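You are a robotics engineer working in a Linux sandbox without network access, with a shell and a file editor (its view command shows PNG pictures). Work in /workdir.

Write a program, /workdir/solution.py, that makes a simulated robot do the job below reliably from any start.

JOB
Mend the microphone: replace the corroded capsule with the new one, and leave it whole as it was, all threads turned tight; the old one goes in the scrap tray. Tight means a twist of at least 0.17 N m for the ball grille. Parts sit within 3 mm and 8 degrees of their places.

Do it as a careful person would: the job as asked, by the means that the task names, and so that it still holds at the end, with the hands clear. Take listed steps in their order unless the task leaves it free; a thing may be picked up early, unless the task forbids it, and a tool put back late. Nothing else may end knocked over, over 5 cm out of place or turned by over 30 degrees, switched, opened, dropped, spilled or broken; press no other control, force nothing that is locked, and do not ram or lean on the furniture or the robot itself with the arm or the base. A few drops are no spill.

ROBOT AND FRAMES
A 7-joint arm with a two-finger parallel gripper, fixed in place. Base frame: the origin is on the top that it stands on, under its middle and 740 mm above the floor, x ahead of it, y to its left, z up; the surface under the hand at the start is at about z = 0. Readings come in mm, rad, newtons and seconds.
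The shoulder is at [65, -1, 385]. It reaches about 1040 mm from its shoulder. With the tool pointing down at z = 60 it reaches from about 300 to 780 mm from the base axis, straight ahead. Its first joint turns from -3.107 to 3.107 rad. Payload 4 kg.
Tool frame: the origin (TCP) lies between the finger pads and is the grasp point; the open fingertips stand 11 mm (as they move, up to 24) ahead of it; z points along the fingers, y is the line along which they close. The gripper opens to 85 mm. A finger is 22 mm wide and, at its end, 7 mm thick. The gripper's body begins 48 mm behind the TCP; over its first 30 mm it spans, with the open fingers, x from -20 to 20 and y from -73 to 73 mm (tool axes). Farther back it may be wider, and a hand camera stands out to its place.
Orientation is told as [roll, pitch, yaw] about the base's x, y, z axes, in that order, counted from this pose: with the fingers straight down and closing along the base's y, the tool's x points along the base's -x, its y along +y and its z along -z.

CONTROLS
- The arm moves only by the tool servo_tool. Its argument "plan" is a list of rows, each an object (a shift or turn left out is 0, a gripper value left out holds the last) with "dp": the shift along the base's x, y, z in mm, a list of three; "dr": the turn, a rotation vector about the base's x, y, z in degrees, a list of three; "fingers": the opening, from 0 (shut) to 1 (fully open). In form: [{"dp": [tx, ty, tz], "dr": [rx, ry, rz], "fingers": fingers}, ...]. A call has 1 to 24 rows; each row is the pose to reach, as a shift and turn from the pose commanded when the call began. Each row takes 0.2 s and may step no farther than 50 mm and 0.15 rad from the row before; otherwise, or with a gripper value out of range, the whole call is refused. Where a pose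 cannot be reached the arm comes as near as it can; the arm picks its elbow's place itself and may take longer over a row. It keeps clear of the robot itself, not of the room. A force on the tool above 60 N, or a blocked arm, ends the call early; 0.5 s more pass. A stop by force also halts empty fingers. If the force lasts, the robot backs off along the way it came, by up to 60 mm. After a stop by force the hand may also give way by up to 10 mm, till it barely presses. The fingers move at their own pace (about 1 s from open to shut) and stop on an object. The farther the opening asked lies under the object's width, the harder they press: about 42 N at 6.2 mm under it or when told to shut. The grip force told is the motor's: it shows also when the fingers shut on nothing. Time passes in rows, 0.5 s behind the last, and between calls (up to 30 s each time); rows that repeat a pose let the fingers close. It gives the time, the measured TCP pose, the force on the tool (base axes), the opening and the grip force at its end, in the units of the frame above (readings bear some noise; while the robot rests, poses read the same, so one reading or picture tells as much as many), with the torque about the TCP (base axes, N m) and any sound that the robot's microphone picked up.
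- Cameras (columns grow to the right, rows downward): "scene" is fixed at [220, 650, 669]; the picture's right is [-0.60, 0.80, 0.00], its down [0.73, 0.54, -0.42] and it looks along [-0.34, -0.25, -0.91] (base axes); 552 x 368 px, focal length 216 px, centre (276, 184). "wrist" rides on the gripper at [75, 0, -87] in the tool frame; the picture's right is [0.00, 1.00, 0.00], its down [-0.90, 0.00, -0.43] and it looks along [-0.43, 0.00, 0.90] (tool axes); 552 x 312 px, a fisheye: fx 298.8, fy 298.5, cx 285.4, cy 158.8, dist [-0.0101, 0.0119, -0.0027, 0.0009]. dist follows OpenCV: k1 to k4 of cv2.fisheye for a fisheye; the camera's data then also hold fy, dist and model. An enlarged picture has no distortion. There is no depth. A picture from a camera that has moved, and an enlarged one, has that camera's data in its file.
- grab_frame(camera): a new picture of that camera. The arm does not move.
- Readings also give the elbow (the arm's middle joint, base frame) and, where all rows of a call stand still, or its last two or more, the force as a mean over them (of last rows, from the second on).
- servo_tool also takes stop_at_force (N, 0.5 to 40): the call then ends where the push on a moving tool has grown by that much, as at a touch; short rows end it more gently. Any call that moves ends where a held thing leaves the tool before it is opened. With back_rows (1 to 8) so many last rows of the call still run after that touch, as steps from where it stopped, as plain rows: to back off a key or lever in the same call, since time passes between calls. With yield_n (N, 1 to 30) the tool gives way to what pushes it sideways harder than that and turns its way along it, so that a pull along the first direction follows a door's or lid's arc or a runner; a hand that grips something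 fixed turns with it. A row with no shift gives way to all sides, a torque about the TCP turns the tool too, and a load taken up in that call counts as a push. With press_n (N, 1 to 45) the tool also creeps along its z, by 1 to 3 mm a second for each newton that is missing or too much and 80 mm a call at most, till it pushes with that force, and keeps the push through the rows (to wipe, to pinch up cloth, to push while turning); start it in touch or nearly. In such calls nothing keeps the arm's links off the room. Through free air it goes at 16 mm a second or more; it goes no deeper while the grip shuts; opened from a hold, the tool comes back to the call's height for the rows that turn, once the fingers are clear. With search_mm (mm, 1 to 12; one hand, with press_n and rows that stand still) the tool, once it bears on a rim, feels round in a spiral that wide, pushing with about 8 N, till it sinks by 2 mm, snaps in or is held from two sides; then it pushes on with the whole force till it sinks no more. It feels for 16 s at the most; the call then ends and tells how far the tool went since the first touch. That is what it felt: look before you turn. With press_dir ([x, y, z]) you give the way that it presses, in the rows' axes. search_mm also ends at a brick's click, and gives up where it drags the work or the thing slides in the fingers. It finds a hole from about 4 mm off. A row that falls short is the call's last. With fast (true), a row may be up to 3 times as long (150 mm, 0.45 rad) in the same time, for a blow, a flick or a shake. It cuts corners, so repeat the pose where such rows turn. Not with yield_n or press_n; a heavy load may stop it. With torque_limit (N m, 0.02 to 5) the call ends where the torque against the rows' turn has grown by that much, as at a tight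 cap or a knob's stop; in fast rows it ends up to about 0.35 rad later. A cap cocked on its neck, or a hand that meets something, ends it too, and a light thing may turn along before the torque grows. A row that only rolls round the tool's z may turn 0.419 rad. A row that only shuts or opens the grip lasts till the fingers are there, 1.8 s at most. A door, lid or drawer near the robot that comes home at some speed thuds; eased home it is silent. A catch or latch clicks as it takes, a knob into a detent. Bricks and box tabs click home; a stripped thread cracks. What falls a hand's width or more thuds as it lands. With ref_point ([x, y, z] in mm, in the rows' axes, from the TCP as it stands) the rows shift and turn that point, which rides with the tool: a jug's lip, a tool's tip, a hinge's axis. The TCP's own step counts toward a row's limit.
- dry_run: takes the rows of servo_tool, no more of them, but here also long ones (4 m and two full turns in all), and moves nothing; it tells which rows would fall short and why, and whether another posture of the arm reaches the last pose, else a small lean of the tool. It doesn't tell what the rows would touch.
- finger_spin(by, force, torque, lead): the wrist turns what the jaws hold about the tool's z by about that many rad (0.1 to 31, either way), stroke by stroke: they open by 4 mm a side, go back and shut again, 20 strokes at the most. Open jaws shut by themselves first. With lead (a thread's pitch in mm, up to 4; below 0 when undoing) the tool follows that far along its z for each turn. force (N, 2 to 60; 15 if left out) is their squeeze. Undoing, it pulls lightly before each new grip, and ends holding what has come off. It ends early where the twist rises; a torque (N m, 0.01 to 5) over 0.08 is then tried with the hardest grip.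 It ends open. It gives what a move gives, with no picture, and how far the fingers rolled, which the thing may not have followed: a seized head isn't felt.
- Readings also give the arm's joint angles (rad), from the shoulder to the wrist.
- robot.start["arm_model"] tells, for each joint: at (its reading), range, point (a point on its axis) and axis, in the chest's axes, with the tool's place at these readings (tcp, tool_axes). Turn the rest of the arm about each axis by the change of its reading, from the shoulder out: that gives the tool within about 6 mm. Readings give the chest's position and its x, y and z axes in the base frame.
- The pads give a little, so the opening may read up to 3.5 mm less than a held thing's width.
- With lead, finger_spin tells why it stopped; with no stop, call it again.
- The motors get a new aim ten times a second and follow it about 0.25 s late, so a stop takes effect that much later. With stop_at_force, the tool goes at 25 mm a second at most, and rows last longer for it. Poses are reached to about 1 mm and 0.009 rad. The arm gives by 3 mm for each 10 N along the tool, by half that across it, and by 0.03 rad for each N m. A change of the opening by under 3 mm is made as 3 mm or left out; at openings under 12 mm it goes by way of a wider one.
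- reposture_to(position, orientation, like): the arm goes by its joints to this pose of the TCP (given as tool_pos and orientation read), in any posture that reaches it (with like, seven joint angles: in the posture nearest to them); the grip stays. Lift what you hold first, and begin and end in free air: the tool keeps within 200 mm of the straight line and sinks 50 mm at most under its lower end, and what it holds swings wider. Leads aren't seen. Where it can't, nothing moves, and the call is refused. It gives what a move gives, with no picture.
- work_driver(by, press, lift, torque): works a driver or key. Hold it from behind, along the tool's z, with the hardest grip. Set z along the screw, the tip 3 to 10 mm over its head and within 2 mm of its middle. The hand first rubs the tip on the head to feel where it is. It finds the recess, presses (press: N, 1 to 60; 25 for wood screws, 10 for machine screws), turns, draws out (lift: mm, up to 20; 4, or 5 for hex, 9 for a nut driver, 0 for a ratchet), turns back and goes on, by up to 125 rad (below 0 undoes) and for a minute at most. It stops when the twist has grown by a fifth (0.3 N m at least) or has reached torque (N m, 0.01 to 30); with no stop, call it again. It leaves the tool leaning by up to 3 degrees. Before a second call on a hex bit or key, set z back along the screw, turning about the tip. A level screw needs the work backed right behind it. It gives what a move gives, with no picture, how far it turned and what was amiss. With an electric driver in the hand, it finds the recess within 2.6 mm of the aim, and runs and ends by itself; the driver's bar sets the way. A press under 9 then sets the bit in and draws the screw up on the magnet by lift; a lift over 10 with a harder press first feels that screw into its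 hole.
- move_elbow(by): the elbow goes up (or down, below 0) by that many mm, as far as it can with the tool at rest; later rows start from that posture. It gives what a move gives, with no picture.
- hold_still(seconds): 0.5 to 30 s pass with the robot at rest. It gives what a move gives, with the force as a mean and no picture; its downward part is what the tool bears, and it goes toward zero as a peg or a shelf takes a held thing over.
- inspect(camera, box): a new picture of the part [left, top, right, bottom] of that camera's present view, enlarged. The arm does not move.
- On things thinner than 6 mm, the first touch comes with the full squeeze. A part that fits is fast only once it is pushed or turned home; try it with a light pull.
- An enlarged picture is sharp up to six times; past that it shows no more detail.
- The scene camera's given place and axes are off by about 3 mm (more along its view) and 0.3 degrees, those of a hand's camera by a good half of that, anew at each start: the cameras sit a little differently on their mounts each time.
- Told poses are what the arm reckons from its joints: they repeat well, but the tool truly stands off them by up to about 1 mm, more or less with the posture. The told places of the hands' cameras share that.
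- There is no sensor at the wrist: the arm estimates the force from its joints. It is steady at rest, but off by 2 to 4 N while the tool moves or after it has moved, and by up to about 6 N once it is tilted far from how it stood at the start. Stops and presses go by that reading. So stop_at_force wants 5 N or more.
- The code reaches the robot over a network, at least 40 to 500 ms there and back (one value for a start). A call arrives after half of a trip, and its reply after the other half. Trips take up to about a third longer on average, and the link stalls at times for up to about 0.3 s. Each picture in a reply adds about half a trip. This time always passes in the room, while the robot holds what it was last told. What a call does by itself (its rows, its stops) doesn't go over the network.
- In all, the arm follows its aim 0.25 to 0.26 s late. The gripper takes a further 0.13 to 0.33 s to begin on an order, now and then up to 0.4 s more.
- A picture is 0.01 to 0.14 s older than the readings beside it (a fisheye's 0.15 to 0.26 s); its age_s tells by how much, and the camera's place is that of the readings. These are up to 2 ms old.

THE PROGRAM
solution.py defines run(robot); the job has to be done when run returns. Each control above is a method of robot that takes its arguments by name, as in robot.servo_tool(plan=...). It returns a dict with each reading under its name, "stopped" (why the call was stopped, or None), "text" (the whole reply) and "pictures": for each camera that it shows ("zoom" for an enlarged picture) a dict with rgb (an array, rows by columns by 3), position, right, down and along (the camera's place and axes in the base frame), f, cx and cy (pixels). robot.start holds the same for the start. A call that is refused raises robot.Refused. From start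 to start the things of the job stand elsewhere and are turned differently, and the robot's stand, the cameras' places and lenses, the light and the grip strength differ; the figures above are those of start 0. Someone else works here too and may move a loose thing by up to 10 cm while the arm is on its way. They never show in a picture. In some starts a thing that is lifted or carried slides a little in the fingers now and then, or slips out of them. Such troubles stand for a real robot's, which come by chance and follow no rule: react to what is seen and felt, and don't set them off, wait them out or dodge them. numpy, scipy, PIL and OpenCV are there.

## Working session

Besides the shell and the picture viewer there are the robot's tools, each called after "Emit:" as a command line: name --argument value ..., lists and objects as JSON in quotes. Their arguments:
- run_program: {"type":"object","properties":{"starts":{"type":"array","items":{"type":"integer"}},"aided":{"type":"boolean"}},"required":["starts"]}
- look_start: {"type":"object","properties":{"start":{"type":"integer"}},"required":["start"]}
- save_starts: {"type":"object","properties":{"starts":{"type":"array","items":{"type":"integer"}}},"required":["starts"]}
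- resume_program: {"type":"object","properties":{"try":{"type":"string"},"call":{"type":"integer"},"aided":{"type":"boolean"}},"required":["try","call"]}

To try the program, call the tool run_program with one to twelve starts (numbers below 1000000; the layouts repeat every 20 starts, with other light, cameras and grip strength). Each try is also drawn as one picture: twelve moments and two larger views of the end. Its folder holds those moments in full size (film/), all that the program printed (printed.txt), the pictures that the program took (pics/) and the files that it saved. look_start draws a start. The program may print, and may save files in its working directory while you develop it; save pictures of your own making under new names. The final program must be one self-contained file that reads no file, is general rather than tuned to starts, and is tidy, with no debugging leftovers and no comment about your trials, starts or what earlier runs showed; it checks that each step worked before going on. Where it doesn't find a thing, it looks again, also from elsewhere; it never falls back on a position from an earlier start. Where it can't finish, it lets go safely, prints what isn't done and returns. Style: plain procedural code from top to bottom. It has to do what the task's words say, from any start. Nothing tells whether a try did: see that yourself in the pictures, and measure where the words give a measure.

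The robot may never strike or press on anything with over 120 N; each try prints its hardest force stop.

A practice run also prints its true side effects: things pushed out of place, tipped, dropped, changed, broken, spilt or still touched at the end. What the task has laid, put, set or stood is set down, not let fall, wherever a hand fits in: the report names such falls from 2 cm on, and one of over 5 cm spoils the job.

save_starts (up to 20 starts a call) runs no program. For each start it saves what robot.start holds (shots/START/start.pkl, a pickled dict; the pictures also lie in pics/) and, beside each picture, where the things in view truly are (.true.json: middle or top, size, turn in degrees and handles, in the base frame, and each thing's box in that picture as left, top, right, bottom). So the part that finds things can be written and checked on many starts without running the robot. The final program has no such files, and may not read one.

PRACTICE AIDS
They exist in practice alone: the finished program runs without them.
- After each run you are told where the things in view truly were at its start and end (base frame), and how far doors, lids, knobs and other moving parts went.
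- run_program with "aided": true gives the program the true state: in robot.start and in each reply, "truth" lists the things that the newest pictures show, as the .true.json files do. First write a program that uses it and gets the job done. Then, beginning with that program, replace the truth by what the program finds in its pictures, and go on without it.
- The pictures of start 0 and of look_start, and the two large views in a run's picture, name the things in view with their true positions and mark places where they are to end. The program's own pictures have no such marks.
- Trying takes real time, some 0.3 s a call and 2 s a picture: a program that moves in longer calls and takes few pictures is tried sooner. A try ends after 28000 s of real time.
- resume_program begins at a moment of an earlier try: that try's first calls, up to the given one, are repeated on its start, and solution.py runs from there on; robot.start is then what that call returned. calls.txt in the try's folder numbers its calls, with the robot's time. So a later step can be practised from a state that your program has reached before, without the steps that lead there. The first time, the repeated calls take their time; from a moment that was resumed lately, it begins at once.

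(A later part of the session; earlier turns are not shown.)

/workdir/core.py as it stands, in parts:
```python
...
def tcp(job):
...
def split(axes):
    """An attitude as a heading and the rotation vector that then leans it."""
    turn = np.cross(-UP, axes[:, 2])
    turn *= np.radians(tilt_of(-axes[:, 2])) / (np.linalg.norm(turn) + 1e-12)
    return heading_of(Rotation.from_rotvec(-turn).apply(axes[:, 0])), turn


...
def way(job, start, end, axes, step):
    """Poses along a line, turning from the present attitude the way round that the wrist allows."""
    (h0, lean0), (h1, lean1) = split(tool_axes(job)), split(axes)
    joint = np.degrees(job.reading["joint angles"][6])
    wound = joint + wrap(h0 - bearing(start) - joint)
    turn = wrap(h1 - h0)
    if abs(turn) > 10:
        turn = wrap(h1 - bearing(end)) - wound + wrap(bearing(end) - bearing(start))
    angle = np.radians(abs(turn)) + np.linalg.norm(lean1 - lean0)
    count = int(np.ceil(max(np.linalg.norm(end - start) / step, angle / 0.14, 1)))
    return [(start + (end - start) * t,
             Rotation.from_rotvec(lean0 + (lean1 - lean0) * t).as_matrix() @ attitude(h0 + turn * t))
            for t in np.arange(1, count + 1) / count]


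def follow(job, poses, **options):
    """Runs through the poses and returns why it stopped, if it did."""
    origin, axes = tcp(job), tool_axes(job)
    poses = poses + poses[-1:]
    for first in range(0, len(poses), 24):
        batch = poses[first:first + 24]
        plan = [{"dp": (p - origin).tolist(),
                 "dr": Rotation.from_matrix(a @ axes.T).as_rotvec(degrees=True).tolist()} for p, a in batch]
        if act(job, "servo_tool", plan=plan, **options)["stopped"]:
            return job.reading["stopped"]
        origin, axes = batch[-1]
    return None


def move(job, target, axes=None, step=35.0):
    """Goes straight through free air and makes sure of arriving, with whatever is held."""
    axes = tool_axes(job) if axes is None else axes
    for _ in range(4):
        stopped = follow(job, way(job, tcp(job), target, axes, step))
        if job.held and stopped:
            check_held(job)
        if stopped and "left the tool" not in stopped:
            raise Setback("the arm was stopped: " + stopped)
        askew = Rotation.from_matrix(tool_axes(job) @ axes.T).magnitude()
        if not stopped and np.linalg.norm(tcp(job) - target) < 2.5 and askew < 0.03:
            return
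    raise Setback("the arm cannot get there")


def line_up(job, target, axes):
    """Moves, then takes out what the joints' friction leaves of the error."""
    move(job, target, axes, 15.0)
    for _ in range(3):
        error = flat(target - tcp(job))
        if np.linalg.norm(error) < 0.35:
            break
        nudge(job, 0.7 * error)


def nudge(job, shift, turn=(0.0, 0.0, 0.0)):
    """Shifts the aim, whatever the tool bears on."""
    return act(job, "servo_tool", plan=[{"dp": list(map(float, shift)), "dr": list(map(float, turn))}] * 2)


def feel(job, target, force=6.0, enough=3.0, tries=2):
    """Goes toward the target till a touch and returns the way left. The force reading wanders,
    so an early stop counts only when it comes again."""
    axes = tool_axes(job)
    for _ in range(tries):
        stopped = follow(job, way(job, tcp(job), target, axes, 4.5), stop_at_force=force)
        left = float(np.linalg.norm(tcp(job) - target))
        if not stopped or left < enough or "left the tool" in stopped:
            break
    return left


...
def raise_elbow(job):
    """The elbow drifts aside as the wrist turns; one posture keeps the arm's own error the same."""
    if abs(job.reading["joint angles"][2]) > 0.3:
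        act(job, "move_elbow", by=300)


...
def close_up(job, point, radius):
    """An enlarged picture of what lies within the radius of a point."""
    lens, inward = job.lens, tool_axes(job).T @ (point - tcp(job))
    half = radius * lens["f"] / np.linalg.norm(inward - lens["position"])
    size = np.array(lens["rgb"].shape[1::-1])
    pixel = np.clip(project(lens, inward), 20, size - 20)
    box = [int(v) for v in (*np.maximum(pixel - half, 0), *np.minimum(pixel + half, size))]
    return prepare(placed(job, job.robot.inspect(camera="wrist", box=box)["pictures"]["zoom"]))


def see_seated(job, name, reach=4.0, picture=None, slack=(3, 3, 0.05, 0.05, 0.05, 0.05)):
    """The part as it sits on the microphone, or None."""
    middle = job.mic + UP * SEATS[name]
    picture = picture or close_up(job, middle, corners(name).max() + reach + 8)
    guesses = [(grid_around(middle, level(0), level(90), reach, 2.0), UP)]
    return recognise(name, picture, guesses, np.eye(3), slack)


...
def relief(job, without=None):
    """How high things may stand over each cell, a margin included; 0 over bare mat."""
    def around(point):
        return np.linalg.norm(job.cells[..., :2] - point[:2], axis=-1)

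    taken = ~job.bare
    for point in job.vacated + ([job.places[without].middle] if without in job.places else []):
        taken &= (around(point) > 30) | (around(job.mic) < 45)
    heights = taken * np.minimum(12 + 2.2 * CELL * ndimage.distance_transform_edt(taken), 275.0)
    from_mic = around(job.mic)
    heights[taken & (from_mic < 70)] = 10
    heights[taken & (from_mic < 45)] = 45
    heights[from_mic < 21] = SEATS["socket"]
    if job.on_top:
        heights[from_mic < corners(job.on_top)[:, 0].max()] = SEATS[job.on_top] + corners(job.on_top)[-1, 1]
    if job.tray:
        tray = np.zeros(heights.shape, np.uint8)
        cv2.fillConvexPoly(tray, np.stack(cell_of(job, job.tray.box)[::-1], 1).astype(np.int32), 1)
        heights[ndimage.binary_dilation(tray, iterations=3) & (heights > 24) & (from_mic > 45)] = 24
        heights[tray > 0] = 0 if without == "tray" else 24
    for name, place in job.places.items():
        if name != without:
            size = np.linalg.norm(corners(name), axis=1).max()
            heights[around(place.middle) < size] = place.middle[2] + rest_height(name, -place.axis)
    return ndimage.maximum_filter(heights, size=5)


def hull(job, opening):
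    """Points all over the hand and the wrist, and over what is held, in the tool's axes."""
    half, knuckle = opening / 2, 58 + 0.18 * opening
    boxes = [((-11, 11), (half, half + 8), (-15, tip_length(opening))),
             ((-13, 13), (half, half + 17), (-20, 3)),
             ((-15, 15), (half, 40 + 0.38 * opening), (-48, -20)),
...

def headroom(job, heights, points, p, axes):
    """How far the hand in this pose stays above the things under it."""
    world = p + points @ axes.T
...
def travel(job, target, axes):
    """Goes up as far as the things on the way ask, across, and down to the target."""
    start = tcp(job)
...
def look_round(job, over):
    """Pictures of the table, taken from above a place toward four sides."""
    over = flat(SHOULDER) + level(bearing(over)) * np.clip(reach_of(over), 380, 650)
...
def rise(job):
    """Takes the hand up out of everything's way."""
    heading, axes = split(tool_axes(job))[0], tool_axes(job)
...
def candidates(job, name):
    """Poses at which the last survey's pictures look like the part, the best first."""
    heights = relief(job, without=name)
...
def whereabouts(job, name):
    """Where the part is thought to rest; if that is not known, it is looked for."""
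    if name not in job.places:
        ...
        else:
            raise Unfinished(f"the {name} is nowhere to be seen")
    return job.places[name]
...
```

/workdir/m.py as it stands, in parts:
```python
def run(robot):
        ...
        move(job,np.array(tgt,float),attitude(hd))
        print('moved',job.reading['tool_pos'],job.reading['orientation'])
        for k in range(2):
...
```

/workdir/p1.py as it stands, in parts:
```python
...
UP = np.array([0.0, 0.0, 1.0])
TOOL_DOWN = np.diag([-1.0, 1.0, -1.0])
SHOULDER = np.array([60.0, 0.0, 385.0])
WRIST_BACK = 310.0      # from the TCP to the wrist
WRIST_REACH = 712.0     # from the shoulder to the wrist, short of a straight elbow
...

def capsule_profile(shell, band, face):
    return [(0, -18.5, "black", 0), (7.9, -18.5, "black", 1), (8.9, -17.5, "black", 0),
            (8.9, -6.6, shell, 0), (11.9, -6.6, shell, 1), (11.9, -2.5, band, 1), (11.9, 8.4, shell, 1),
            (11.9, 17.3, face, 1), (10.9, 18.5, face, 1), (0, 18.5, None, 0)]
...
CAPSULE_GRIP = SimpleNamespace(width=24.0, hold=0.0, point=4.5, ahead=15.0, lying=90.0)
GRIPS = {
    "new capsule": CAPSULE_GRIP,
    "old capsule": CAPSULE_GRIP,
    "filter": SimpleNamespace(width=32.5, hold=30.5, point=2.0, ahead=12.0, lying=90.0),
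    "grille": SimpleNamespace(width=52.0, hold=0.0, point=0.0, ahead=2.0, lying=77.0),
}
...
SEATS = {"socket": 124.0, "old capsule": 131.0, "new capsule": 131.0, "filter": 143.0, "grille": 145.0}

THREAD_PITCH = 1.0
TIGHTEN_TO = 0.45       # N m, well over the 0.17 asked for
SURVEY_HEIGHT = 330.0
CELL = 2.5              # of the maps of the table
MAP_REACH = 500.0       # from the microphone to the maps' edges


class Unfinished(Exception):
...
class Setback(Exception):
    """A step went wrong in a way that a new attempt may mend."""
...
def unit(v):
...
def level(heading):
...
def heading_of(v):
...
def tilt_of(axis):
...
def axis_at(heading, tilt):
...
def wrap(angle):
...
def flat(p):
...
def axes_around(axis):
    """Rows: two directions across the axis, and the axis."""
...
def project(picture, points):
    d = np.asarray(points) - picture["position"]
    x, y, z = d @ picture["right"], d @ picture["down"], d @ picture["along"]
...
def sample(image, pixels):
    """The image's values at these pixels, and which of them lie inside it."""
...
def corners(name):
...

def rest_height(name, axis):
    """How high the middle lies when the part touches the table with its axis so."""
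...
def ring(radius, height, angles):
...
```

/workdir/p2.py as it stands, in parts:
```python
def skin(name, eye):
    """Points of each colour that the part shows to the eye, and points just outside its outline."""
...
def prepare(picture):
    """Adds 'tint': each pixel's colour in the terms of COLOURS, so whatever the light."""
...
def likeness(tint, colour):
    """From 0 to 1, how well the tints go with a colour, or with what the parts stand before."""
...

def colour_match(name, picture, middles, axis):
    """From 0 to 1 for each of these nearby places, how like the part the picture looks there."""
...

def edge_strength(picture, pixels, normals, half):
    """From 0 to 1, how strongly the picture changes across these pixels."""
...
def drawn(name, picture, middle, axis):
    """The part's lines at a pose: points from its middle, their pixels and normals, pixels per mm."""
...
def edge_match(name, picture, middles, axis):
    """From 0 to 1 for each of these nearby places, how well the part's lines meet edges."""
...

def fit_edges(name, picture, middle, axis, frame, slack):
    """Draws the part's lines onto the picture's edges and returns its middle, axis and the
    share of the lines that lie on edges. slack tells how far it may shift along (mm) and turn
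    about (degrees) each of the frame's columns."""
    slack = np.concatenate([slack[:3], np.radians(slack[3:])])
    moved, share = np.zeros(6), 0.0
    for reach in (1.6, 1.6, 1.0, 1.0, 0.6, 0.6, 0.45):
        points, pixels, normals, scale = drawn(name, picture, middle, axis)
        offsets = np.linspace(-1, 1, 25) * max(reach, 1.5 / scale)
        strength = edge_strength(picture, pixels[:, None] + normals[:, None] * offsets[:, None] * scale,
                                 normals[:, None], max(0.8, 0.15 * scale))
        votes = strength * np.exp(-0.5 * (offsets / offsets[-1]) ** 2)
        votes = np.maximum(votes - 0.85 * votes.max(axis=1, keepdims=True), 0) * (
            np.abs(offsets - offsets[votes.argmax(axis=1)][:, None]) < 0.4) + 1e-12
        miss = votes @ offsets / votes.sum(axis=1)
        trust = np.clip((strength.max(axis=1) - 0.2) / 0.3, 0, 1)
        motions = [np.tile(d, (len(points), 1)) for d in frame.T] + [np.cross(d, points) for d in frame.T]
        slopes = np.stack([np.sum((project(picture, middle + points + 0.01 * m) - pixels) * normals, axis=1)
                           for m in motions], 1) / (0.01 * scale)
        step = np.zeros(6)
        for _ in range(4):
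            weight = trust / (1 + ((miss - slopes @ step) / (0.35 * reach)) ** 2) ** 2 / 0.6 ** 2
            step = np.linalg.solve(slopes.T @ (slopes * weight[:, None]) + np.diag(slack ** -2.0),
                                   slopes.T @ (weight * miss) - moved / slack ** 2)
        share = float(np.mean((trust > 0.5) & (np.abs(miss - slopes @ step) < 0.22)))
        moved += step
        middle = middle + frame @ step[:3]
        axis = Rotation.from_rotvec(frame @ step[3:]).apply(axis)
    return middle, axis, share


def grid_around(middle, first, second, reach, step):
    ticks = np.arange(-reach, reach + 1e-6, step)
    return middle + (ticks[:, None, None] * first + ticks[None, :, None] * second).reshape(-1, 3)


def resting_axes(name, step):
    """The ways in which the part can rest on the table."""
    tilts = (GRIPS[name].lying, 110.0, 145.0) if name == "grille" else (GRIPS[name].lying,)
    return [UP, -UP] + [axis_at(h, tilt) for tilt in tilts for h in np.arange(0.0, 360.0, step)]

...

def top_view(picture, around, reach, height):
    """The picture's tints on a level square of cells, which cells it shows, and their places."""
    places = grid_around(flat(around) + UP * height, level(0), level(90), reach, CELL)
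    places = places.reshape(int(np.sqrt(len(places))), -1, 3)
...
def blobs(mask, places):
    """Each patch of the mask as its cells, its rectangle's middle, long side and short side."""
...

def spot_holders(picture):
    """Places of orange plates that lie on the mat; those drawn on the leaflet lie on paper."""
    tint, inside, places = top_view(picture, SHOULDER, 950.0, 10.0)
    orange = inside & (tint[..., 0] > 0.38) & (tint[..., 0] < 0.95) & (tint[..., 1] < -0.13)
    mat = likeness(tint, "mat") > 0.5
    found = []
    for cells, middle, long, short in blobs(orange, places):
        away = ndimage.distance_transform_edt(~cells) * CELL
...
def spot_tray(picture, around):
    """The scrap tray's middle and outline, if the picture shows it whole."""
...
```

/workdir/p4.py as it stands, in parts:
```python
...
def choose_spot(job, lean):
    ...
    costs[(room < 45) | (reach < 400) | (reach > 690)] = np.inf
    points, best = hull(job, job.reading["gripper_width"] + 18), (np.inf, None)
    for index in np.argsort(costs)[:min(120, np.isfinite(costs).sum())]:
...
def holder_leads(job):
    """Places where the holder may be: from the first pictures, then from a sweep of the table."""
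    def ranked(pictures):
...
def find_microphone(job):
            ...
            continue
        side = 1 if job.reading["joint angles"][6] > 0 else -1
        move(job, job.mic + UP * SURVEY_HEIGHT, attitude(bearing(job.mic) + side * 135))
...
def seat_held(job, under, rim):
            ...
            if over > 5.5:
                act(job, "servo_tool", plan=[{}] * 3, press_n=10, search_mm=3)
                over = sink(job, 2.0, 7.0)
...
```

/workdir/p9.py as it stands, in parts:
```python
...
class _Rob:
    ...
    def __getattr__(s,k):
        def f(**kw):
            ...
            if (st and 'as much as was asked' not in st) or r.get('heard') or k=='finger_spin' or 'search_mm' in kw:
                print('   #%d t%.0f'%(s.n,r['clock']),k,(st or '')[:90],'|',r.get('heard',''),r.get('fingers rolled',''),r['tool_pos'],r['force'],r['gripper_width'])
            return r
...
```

```bash
cd /workdir && mkdir -p old && cp p1.py p2.py p3.py p4.py p8.py p9.py old/ && python3 - <<'E'
s=open('p1.py').read()
s=s.replace('''

def capsule_profile''','''MAIN_COLOURS = {"new capsule": "blue", "old capsule": "rust", "filter": "foam", "grille": "mesh", "socket": "brass"}


def capsule_profile''',1).replace('}\nMAIN_COLOURS','}\nMAIN_COLOURS')
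s=s.replace('''GRIPS = {
    "new capsule": CAPSULE_GRIP,''','''GRIPS = {
    "new capsule": CAPSULE_GRIP,''')
s=s.replace('SimpleNamespace(width=32.5, hold=30.5,','SimpleNamespace(width=32.2, hold=30.5,')
s=s.replace('''THREAD_PITCH = 1.0
''','''THREAD_PITCH = 1.0
''')
s=s.replace('''MAP_REACH = 500.0       # from the microphone to the maps' edges
''','''MAP_REACH = 500.0       # from the microphone to the maps' edges
ATTEMPTS = 40
''')
s=s.replace('''def rest_height(name, axis):''','''def seated_top(name):
    return SEATS[name] + corners(name)[-1, 1]


def rest_height(name, axis):''')
open('p1.py','w').write(s)

s=open('p2.py').read()
a=s.index('def colour_match'); b=s.index('def edge_strength')
s=s[:a]+'''def colour_match(name, picture, middles, axis, only=None):
    """From 0 to 1 for each of these nearby places, how like the part the picture looks there:
    in all its colours and the ground around it, or only in one colour if that one shows."""
    axes = axes_around(axis)
    patches, outside = skin(name, axes @ (picture["position"] - middles.mean(axis=0)))
    total, weights = 0.0, 0.0
    for colour, points in [(only, patches[only])] if only in patches else [*patches.items(), ("ground", outside)]:
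        tint, inside = sample(picture["tint"], project(picture, middles[:, None] + points @ axes))
        weight = weights if colour == "ground" else np.sqrt(len(points))
        total = total + weight * np.mean(likeness(tint, colour) * inside, axis=1)
        weights += weight
    return total / weights


'''+s[b:]
a=s.index('def fit_edges'); b=s.index('def top_view')
s=s[:a]+'''def fit_edges(name, picture, middle, axis, frame, slack):
    """Draws the part's lines onto the picture's edges. slack tells how far it may shift along
    (mm) and turn about (degrees) each of the frame's columns. Returns its pose, the share of
    the lines that lie on edges, and whether that and its colour show it to be the part."""
    slack = np.concatenate([slack[:3], np.radians(slack[3:])])
    moved, share = np.zeros(6), 0.0
    for reach in (1.6, 1.6, 1.0, 1.0, 0.6, 0.6, 0.45):
        points, pixels, normals, scale = drawn(name, picture, middle, axis)
        offsets = np.linspace(-1, 1, 25) * max(reach, 1.5 / scale)
        strength = edge_strength(picture, pixels[:, None] + normals[:, None] * offsets[:, None] * scale,
                                 normals[:, None], max(0.8, 0.15 * scale))
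        votes = strength * np.exp(-0.5 * (offsets / offsets[-1]) ** 2)
        votes = np.maximum(votes - 0.85 * votes.max(axis=1, keepdims=True), 0) * (
            np.abs(offsets - offsets[votes.argmax(axis=1)][:, None]) < 0.4) + 1e-12
        miss = votes @ offsets / votes.sum(axis=1)
        trust = np.clip((strength.max(axis=1) - 0.2) / 0.3, 0, 1)
        motions = [np.tile(d, (len(points), 1)) for d in frame.T] + [np.cross(d, points) for d in frame.T]
        slopes = np.stack([np.sum((project(picture, middle + points + 0.01 * m) - pixels) * normals, axis=1)
                           for m in motions], 1) / (0.01 * scale)
        step = np.zeros(6)
        for _ in range(4):
            weight = trust / (1 + ((miss - slopes @ step) / (0.35 * reach)) ** 2) ** 2 / 0.6 ** 2
            step = np.linalg.solve(slopes.T @ (slopes * weight[:, None]) + np.diag(slack ** -2.0),
                                   slopes.T @ (weight * miss) - moved / slack ** 2)
        share = float(np.mean((trust > 0.5) & (np.abs(miss - slopes @ step) < 0.22)))
        moved += step
        middle = middle + frame @ step[:3]
        axis = Rotation.from_rotvec(frame @ step[3:]).apply(axis)
    found = share > 0.55 and colour_match(name, picture, middle[None], axis, MAIN_COLOURS[name])[0] > 0.4
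    return SimpleNamespace(middle=middle, axis=axis, share=share, found=found)


def grid_around(middle, first, second, reach, step):
    ticks = np.arange(-reach, reach + 1e-6, step)
    return middle + (ticks[:, None, None] * first + ticks[None, :, None] * second).reshape(-1, 3)


def level_grid(middle, reach, step):
    return grid_around(middle, level(0), level(90), reach, step)


def resting_axes(name, step):
    """The ways in which the part can rest on something flat."""
    tilts = (GRIPS[name].lying, 110.0, 145.0) if name == "grille" else (GRIPS[name].lying,)
    return [UP, -UP] + [axis_at(h, tilt) for tilt in tilts for h in np.arange(0.0, 360.0, step)]


def recognise(name, picture, guesses, slack):
    """The best fit among the guesses, each a level grid of middles with an axis, or None."""
    rough = []
    for middles, axis in guesses:
        score = colour_match(name, picture, middles, axis) + 0.5 * edge_match(name, picture, middles, axis)
        rough.append((score.max(), middles[score.argmax()], axis))
    best, best_score = None, 0.0
    for _, middle, axis in sorted(rough, key=lambda entry: -entry[0])[:8]:
        middles = level_grid(middle, 3.0, 0.5)
        middle = middles[edge_match(name, picture, middles, axis).argmax()]
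        fit = fit_edges(name, picture, middle, axis, np.eye(3), slack)
        length = len(drawn(name, picture, fit.middle, fit.axis)[0]) / (8.0 * corners(name)[:, 0].max())
        score = (colour_match(name, picture, fit.middle[None], fit.axis)[0]
                 + fit.share + 0.25 * length * (2 * fit.share - 1))
        if fit.found and score > best_score:
            best, best_score = fit, score
    return best


'''+s[b:]
s=s.replace('grid_around(flat(around) + UP * height, level(0), level(90), reach, CELL)','level_grid(flat(around) + UP * height, reach, CELL)')
s=s.replace('''def spot_holders(picture):''','''def is_orange(tint):
    return (tint[..., 0] > 0.38) & (tint[..., 0] < 0.95) & (tint[..., 1] < -0.13)


def spot_holders(picture):''')
s=s.replace('''    orange = inside & (tint[..., 0] > 0.38) & (tint[..., 0] < 0.95) & (tint[..., 1] < -0.13)
''','').replace('blobs(orange, places)','blobs(inside & is_orange(tint), places)')
open('p2.py','w').write(s)
E
sed -n 20,45p p1.py
cat > p3.py <<'E'


# ---------------------------------------------------------------- the arm

def note(job, reading):
    job.reading, job.tcp = reading, np.array(reading["tool_pos"], float)
    job.axes = Rotation.from_euler("xyz", reading["orientation"]).as_matrix() @ TOOL_DOWN
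    job.heard += str(reading.get("heard", ""))
    return reading


def act(job, control, **arguments):
    return note(job, getattr(job.robot, control)(**arguments))


def attitude(heading, lean=0.0):
    return Rotation.from_euler("yz", [-lean, heading - 180.0], degrees=True).as_matrix() @ TOOL_DOWN


def split(axes):
    """An attitude as a heading and the rotation vector that then leans it."""
    turn = np.cross(-UP, axes[:, 2])
    turn *= np.radians(tilt_of(-axes[:, 2])) / (np.linalg.norm(turn) + 1e-12)
    return heading_of(Rotation.from_rotvec(-turn).apply(axes[:, 0])), turn


def angle_between(axes, other):
    return np.degrees(Rotation.from_matrix(axes @ other.T).magnitude())


def bearing(p):
    return heading_of(p - SHOULDER)


def reach_of(p):
    return float(np.linalg.norm(flat(p - SHOULDER)))


def stretch(p, axes):
    return float(np.linalg.norm(p - axes[:, 2] * WRIST_BACK - SHOULDER))


def tip_length(opening):
    return 24.3 - 13.3 * (opening / 85.0) ** 2.4


def way(job, start, end, axes, step):
    """Poses along a line, turning from the present attitude the way round that the wrist allows."""
    (h0, lean0), (h1, lean1) = split(job.axes), split(axes)
    joint = np.degrees(job.reading["joint angles"][6])
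    wound = joint + wrap(h0 - bearing(start) - joint)
    turn = wrap(h1 - h0)
    if abs(turn) > 10:
        turn = wrap(h1 - bearing(end)) - wound + wrap(bearing(end) - bearing(start))
    angle = np.radians(abs(turn)) + np.linalg.norm(lean1 - lean0)
    count = int(np.ceil(max(np.linalg.norm(end - start) / step, angle / 0.14, 1)))
    return [(start + (end - start) * t,
             Rotation.from_rotvec(lean0 + (lean1 - lean0) * t).as_matrix() @ attitude(h0 + turn * t))
            for t in np.arange(1, count + 1) / count]


def rows(origin, axes, poses):
    return [{"dp": (p - origin).tolist(), "dr": Rotation.from_matrix(a @ axes.T).as_rotvec(degrees=True).tolist()}
            for p, a in poses]


def follow(job, poses, **options):
    """Runs through the poses and returns why it stopped, if it did."""
    origin, poses = (job.tcp, job.axes), poses + poses[-1:]
    for first in range(0, len(poses), 24):
        batch = poses[first:first + 24]
        if act(job, "servo_tool", plan=rows(*origin, batch), **options)["stopped"]:
            return job.reading["stopped"]
        origin = batch[-1]
    return ""


def move(job, target, axes=None, step=35.0):
    """Goes straight through free air and makes sure of arriving, with whatever is held."""
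    axes = job.axes if axes is None else axes
    for _ in range(5):
        stopped = follow(job, way(job, job.tcp, target, axes, step))
        if job.held and stopped:
            check_held(job)
        if stopped and "left the tool" not in stopped:
            break
        if not stopped and np.linalg.norm(job.tcp - target) < 2.5 and angle_between(job.axes, axes) < 1.7:
            return
    job.shunned.append((target, axes))
    raise Setback("the arm did not get there" + (stopped and ": " + stopped))


def line_up(job, target, axes):
    """Moves, then takes out what the joints' friction leaves of the error."""
    move(job, target, axes, 15.0)
    for _ in range(3):
        error = flat(target - job.tcp)
        if np.linalg.norm(error) < 0.35:
            break
        nudge(job, 0.7 * error)


def nudge(job, shift, turn=(0.0, 0.0, 0.0)):
    """Shifts the aim, whatever the tool bears on."""
    return act(job, "servo_tool", plan=[{"dp": list(map(float, shift)), "dr": list(map(float, turn))}] * 2)


def feel(job, target, force=6.0, enough=3.0):
    """Goes toward the target till a touch and returns the way left. The force reading wanders,
    so an early stop counts only when it comes again."""
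    axes = job.axes
    for _ in range(2):
        stopped = follow(job, way(job, job.tcp, target, axes, 4.5), stop_at_force=force)
        left = float(np.linalg.norm(job.tcp - target))
        if not stopped or left < enough:
            break
    return left


def fingers(job, opening):
    return act(job, "servo_tool", plan=[{"fingers": float(np.clip(opening / 85.0, 0, 1))}])["gripper_width"]


def let_go(job):
    fingers(job, job.reading["gripper_width"] + 16)
    job.held = None


def raise_elbow(job):
    """The elbow drifts aside as the wrist turns; one posture keeps the arm's own error the same."""
    if abs(job.reading["joint angles"][2]) > 0.3:
        act(job, "move_elbow", by=300)


def lookout(place):
    """The point above a place, or near it, where the hand is clear of everything and free to turn."""
    return flat(SHOULDER) + level(bearing(place)) * np.clip(reach_of(place), 400, 650) + UP * SURVEY_HEIGHT


def straighten(job, place):
    """Brings the raised, empty hand to the lookout over a place, with the elbow up."""
    wound = np.clip(job.reading["joint angles"][6], -2.3, 2.3)
    axes = attitude(bearing(place) + np.degrees(wound))
    for target in (lookout(place) + UP * 30, lookout(SHOULDER + level(bearing(place))) + UP * 60):
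        try:
            act(job, "reposture_to", position=target.tolist(),
                orientation=Rotation.from_matrix(axes @ TOOL_DOWN).as_euler("xyz").tolist(),
                like=[float(np.radians(bearing(place))), 0.6, 0.0, 1.3, 0.0, 1.2, float(wound)])
            break
        except job.robot.Refused:
            continue
    move(job, lookout(place), axes)


def rise(job):
    """Takes the hand up out of everything's way."""
    high = 230.0 if stretch(flat(job.tcp) + UP * 230, job.axes) < WRIST_REACH else 130.0
    if job.tcp[2] < high:
        move(job, flat(job.tcp) + UP * high, step=25.0)
    if reach_of(job.tcp) > 650:
        move(job, flat(lookout(job.tcp)) + UP * max(job.tcp[2], 230.0))
    move(job, lookout(job.tcp), attitude(split(job.axes)[0]))


# ---------------------------------------------------------------- the hand camera

def camera_axes(picture):
    return np.array([picture[key] for key in ("right", "down", "along")], float).T


def with_camera(picture, position, axes):
    return dict(picture, position=position, right=axes[:, 0], down=axes[:, 1], along=axes[:, 2])


def placed(job, picture):
    """Prepares a hand camera picture, with the camera's place corrected by the calibration.
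    The arm settles after a move, so the hand's pose is brought up to date from the picture."""
    job.axes = Rotation.from_matrix(camera_axes(picture) @ camera_axes(job.lens).T).as_matrix()
    job.tcp = picture["position"] - job.axes @ job.lens["position"]
    mount = Rotation.from_rotvec(job.camera_error[3:]).as_matrix() @ camera_axes(job.lens)
    return prepare(with_camera(picture, picture["position"] + job.axes @ job.camera_error[:3], job.axes @ mount))


def snapshot(job):
    return placed(job, job.robot.grab_frame(camera="wrist")["pictures"]["wrist"])


def close_up(job, point, radius):
    """An enlarged picture of what lies within the radius of a point."""
    lens, inward = job.lens, job.axes.T @ (point - job.tcp)
    half = radius * lens["f"] / np.linalg.norm(inward - lens["position"])
    size = np.array(lens["rgb"].shape[1::-1])
    pixel = np.clip(project(lens, inward), 20, size - 20)
    box = [int(v) for v in (*np.maximum(pixel - half, 0), *np.minimum(pixel + half, size))]
    return placed(job, job.robot.inspect(camera="wrist", box=box)["pictures"]["zoom"])


def see_seated(job, name, reach=4.0, picture=None, height_slack=0.05):
    """The part as it sits on the microphone, or None."""
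    middle = job.mic + UP * SEATS[name]
    picture = picture or close_up(job, middle, corners(name).max() + reach + 8)
    return recognise(name, picture, [(level_grid(middle, reach, 2.0), UP)], (3, 3, height_slack, 0.05, 0.05, 0.05))


def see_on_top(job, name):
    """The part on the microphone, be it seated, cocked or merely lying on it, or None."""
    seat, under = job.mic + UP * SEATS[name], [part for part in job.stack if part != name][-1]
    picture = close_up(job, seat + UP * 8, corners(name).max() + 22)
    seen = recognise(name, picture, [(level_grid(seat + UP * rise, 4.0, 2.0), UP) for rise in (0, 3)],
                     (3, 3, 4, 2, 2, 0.05))
    if seen and seen.share > 0.8:
        return seen
    guesses = [(level_grid(seat + UP * rise, 9.0, 3.0), axis) for rise in (0, 7, 14, 21)
               for axis in [UP] + [axis_at(h, tilt) for h in range(0, 360, 45) for tilt in (13, 28)]]
    guesses += [(level_grid(job.mic + UP * (seated_top(under) + rest_height(name, axis)), 12.0, 3.0), axis)
                for axis in resting_axes(name, 30.0)]
    return recognise(name, picture, guesses, (4, 4, 4, 8, 8, 10))


def see_resting(job, name, near, reach=18.0):
    """The part as it rests near a place, whichever way up, or None."""
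    if near[2] > SEATS["socket"]:
        return see_on_top(job, name)
    picture = close_up(job, near, corners(name).max() + reach + 6)
    guesses = [(level_grid(flat(near) + UP * rest_height(name, axis), reach, 3.0), axis)
               for axis in resting_axes(name, 30.0 if name == "grille" else 15.0)]
    seen = recognise(name, picture, guesses, (5, 5, 4, 6, 6, 10))
    if seen is None:
        return None
    steady = min((0.0, GRIPS[name].lying, 180.0), key=lambda tilt: abs(tilt - tilt_of(seen.axis)))
    axis = axis_at(heading_of(seen.axis), steady)
    drop = rest_height(name, axis) - seen.middle[2]
    if abs(steady - tilt_of(seen.axis)) > 8 or drop < -3.5:
        return seen
    ray = seen.middle - picture["position"]
    return fit_edges(name, picture, seen.middle + ray * drop / ray[2], axis, np.eye(3), (3, 3, 0.05, 0.05, 0.05, 5))


def held_pose(job):
    return job.tcp + job.axes @ job.held.middle, job.axes @ job.held.axis


def see_held(job):
    """The held part's middle and axis in the tool's axes, or None. It has most likely stayed or
    slid along the fingers, so turned poses are tried only where that fits badly."""
    name = job.held.name
    picture = close_up(job, held_pose(job)[0], corners(name).max() + 16)
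    if name == "filter":
        picture["right"] = picture["right"] * min(1.0, job.reading["gripper_width"] / GRIPS[name].width)
    middle, axis = held_pose(job)
    shifts = grid_around(np.zeros(3), level(0) / 2, UP, 12.0, 0.8)
    middles, unlikely = middle + shifts @ job.axes.T, np.abs(shifts) @ [0.012, 0.0, 0.002]
    best, best_merit = None, 0.0
    for turn in (0, -5, 5, -10, 10, -16, 16, -24, 24, -33, 33):
        turned = Rotation.from_rotvec(job.axes[:, 1] * np.radians(turn)).apply(axis)
        score = edge_match(name, picture, middles, turned) + 0.5 * colour_match(name, picture, middles, turned)
        fit = fit_edges(name, picture, middles[np.argmax(score - unlikely)], turned, job.axes,
                        (2, 1, 3, 0.05, 4 if turn else 0.05, 0.05))
        merit = fit.share - (0.08 + abs(turn) / 300 if turn else 0) * (2 if name == "grille" else 1)
        if fit.found and merit > best_merit:
            best, best_merit = fit, merit
        if best_merit > 0.84:
            break
    return best and (job.axes.T @ (best.middle - job.tcp), job.axes.T @ best.axis)


def check_held(job):
    """Follows a part that has slid in the fingers; gives up one that has slipped out. What counts
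    is the change since the first sighting, which takes the camera's own error out."""
    held = job.held
    seen = see_held(job) if job.reading["gripper_width"] > GRIPS[held.name].width - 6 else None
    if seen is None:
        job.held, job.lost = None, held.name
        raise Setback(f"the {held.name} is no longer in the fingers")
    middle, axis = seen
    if held.bias is None:
        held.bias = (middle - held.middle) * (np.linalg.norm(middle - held.middle) < 2.5)
    slide, ray = middle - held.bias - held.middle, unit(middle - job.lens["position"])
    depth = slide[0] / ray[0]
    along_fingers = slide[2] - depth * ray[2]
    if abs(depth) > 2.2 or axis @ held.axis < np.cos(np.radians(3)):
        held.middle, held.axis = held.middle + slide * [1, 0, 1], axis
    elif abs(along_fingers) > 0.6:
        held.middle = held.middle + UP * along_fingers


# ---------------------------------------------------------------- the table

def cell_of(job, points):
    cells = np.rint((points[..., :2] - job.cells[0, 0, :2]) / CELL).astype(int)
    return tuple(np.moveaxis(np.clip(cells, 0, len(job.cells) - 1), -1, 0))


def distances(job, point):
    return np.linalg.norm(job.cells - flat(point), axis=-1)


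def map_table(job, pictures):
    """Notes which cells show bare mat or the holder's plate from any side, and where the tray stands."""
    job.pictures, job.vacated, bare, plate = pictures, [], False, False
    for picture in pictures:
        tint, inside, job.cells = top_view(picture, job.mic, MAP_REACH, 0.0)
        bare = bare | ndimage.binary_opening(inside & (likeness(tint, "mat") > 0.6), iterations=2)
        tint, inside, _ = top_view(picture, job.mic, MAP_REACH, 8.0)
        plate = plate | (inside & is_orange(tint))
    job.bare = ~ndimage.binary_opening(~bare)
    job.plate = ndimage.binary_closing(plate | job.bare) & ~job.bare & (distances(job, job.mic) < 80)
    job.tray = next(filter(None, (spot_tray(picture, job.mic) for picture in pictures)), None)


def relief(job, without=None):
    """How high things may stand over each cell, a margin included; 0 over bare mat."""
    from_mic = distances(job, job.mic)
    taken = ndimage.binary_opening(~job.bare & ~job.plate)
    for point in job.vacated + ([job.places[without].middle] if without in job.places else []):
        taken &= distances(job, point) > 30
    heights = taken * np.minimum(12 + 2.2 * CELL * ndimage.distance_transform_edt(taken), 275.0)
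    heights[job.plate] = 9
    heights[(taken & (from_mic < 48)) | (from_mic < 24)] = 45
    for name in job.stack:
        heights[from_mic < corners(name)[:, 0].max()] = seated_top(name)
    if job.tray:
        tray = np.zeros(heights.shape, np.uint8)
        cv2.fillConvexPoly(tray, np.stack(cell_of(job, job.tray.box)[::-1], 1).astype(np.int32), 1)
        heights[ndimage.binary_dilation(tray, iterations=3) & (heights > 24) & (from_mic > 48)] = 24
        heights[tray > 0] = 24
        heights[ndimage.binary_erosion(tray, iterations=2)] = 4
    for name, place in job.places.items():
        if name != without:
            covered = distances(job, place.middle) < np.linalg.norm(corners(name), axis=1).max()
            heights[covered] = place.middle[2] + rest_height(name, -place.axis)
    return ndimage.maximum_filter(heights, size=5)


def hull(job, opening):
    """Points all over the hand and the wrist, and over what is held, in the tool's axes."""
    half, knuckle = opening / 2, 58 + 0.18 * opening
    boxes = [((-11, 11), (half, half + 8), (-15, tip_length(opening))),
             ((-13, 13), (half, half + 17), (-20, 3)),
             ((-15, 15), (half, 40 + 0.38 * opening), (-48, -20)),
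             ((-20, 20), (0, knuckle), (-90, -48)),
             ((-78, 40), (0, 22), (-105, -58)),
             ((-40, 40), (0, 40), (-150, -72)),
             ((40, 98), (0, 18), (-112, -84)),
             ((40, 92), (0, 48), (-178, -142)),
             ((-48, 48), (0, 48), (-360, -150))]
    points = []
    for box in boxes:
        ticks = [np.linspace(low, high, int((high - low) / 11) + 2) for low, high in box]
        points.append(np.stack(np.meshgrid(*ticks), -1).reshape(-1, 3))
    points += [p * [1, -1, 1] for p in points]
    if job.held:
        angles = np.linspace(0, 2 * np.pi, 16, endpoint=False)
        body = np.concatenate([ring(r, h, angles) for r, h in corners(job.held.name)])
        points.append(job.held.middle + body @ axes_around(job.held.axis))
    return np.concatenate(points)


def headroom(job, heights, points, p, axes):
    """How far the hand in this pose stays above the things under it."""
    world = p + points @ axes.T
    under = heights[cell_of(job, world)]
    return float(np.min(np.where(under > 0, world[:, 2] - under, 99.0)))


def crossing(job, target, axes):
    """The poses of the lowest level way to above the target that keeps well over everything."""
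    heights, points = relief(job), hull(job, job.reading["gripper_width"])
    clearance = 60.0 if np.linalg.norm(flat(target - job.tcp)) > 40 else 10.0
    top = max(job.tcp[2], target[2])
    while True:
        poses = way(job, flat(job.tcp) + UP * top, flat(target) + UP * top, axes, 10.0)
        lowest = min(top + (points @ a[2]).min() for _, a in poses)
        if top >= SURVEY_HEIGHT or (lowest > clearance
                                    and all(headroom(job, heights, points, p, a) > 15 for p, a in poses)):
            return poses
        top += 10.0


def in_reach(job, target, axes):
    """Whether the arm can travel to the target."""
    poses = crossing(job, target + UP * 40, axes)
    top = poses[0][0][2]
    poses = [(flat(job.tcp) + UP * top, job.axes), *poses[::-(len(poses) // 10 + 1)][::-1], (target, axes)]
    return "every row is in reach" in job.robot.dry_run(plan=rows(job.tcp, job.axes, poses))["text"]


def travel(job, target, axes):
    """Goes up as far as the things on the way ask, across, and down to the target."""
    top = crossing(job, target, axes)[0][0][2]
    if top > job.tcp[2] + 1:
        move(job, flat(job.tcp) + UP * top, step=25.0)
    move(job, flat(target) + UP * top, axes)
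    if top > target[2] + 1:
        move(job, target, axes, 25.0)


def look_round(job, place):
    """Pictures of the table, taken from above a place toward four sides."""
    if job.tcp[2] < SURVEY_HEIGHT - 40:
        rise(job)
    side = 1 if job.reading["joint angles"][6] > 0 else -1
    for turn in (135, 45, -45, -135):
        move(job, lookout(place), attitude(bearing(place) + side * turn))
        yield snapshot(job)


def look_further(job, place):
    """Like look_round, for a place that the arm may not get over: it looks from as near as it comes."""
    try:
        move(job, lookout(place), attitude(bearing(place)))
    except Setback:
        place = job.tcp
    return list(look_round(job, place))


def survey(job, further=()):
    pictures = list(look_round(job, job.mic))
    map_table(job, pictures + [picture for place in further for picture in look_further(job, place)])


def candidates(job, name):
    """Poses at which the last survey's pictures look like the part, the best first."""
    edge_near = ndimage.distance_transform_edt(~job.bare) * CELL
    likely = (edge_near > 4) & (edge_near < 50) & (distances(job, job.mic) > 28)
    for other, place in job.places.items():
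        if other != name:
            likely &= distances(job, place.middle) > 20
    likely[1::2], likely[:, 1::2] = False, False
    spots, size = job.cells[likely], corners(name)[:, 0].max()
    tinted, seen_by = 0.0, 0.0
    for picture in job.pictures:
        tint, inside = sample(picture["tint"], project(picture, spots + UP * 1.3 * size))
        tinted, seen_by = tinted + inside * likeness(tint, MAIN_COLOURS[name]), seen_by + inside
    spots = spots[tinted > 0.2 * seen_by]
    found = []
    tiles = np.floor(spots[:, :2] / 60).astype(int)
    for tile in np.unique(tiles, axis=0):
        near = spots[np.all(tiles == tile, axis=1)]
        views = sorted(job.pictures, key=lambda p: -colour_match(name, p, near + UP * size, UP).max())[:2]
        if colour_match(name, views[0], near + UP * size, UP).max() < 0.3:
            continue
        for axis in resting_axes(name, 90.0 if name == "grille" else 30.0):
            middles = near + UP * rest_height(name, axis)
            score = np.mean([colour_match(name, picture, middles, axis) for picture in views], axis=0)
            found.append((score.max(), SimpleNamespace(middle=middles[score.argmax()], axis=axis)))
    best = []
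    for score, place in sorted(found, key=lambda entry: -entry[0]):
        passed = [other.middle for other in best] + job.false_leads
        if score > 0.55 and all(np.linalg.norm(flat(place.middle - p)) > 25 for p in passed):
            best.append(place)
    return best


def whereabouts(job, name):
    """Where the part is thought to rest; if that is not known, it is looked for."""
    wider = [job.mic + 240 * level(bearing(job.mic) + turn) for turn in (90, 180, 270, 0)]
    for further in ((), wider):
        if name not in job.places:
            survey(job, further)
            for place in candidates(job, name)[:1]:
                job.places[name] = place
    if name not in job.places:
        job.false_leads, job.lost = [], name
        raise Setback(f"the {name} is nowhere to be seen")
    return job.places[name]
E
```

```text
WRIST_REACH = 712.0     # from the shoulder to the wrist, short of a straight elbow

# Colours as log(red/green), log(blue/green) and log brightness less the mat's: mean, spread.
COLOURS = {
    "mat": ((0.0, 0.0, -0.2), (0.06, 0.06, 0.7)),
    "foam": ((0.2, 0.17, -0.5), (0.08, 0.08, 0.5)),
    "black": ((0.18, 0.15, -1.1), (0.11, 0.11, 0.45)),
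    "steel": ((0.2, 0.15, 0.2), (0.1, 0.1, 0.6)),
    "mesh": ((0.2, 0.15, -0.1), (0.1, 0.1, 0.8)),
    "blue": ((-0.25, 0.7, -0.35), (0.3, 0.25, 0.6)),
    "rust": ((0.55, -0.25, -0.4), (0.2, 0.25, 0.7)),
    "olive": ((0.25, -0.3, -0.6), (0.17, 0.25, 0.7)),
    "brass": ((0.5, -0.9, 0.0), (0.2, 0.5, 0.8)),
    "maroon": ((0.85, 0.15, -0.6), (0.35, 0.15, 0.7)),
}
MAIN_COLOURS = {"new capsule": "blue", "old capsule": "rust", "filter": "foam", "grille": "mesh", "socket": "brass"}


def capsule_profile(shell, band, face):
    return [(0, -18.5, "black", 0), (7.9, -18.5, "black", 1), (8.9, -17.5, "black", 0),
            (8.9, -6.6, shell, 0), (11.9, -6.6, shell, 1), (11.9, -2.5, band, 1), (11.9, 8.4, shell, 1),
            (11.9, 17.3, face, 1), (10.9, 18.5, face, 1), (0, 18.5, None, 0)]


# The parts are turned bodies. A profile lists (radius, height over the middle, colour of the
# surface from there on, whether a line shows there) from the bottom up.
```

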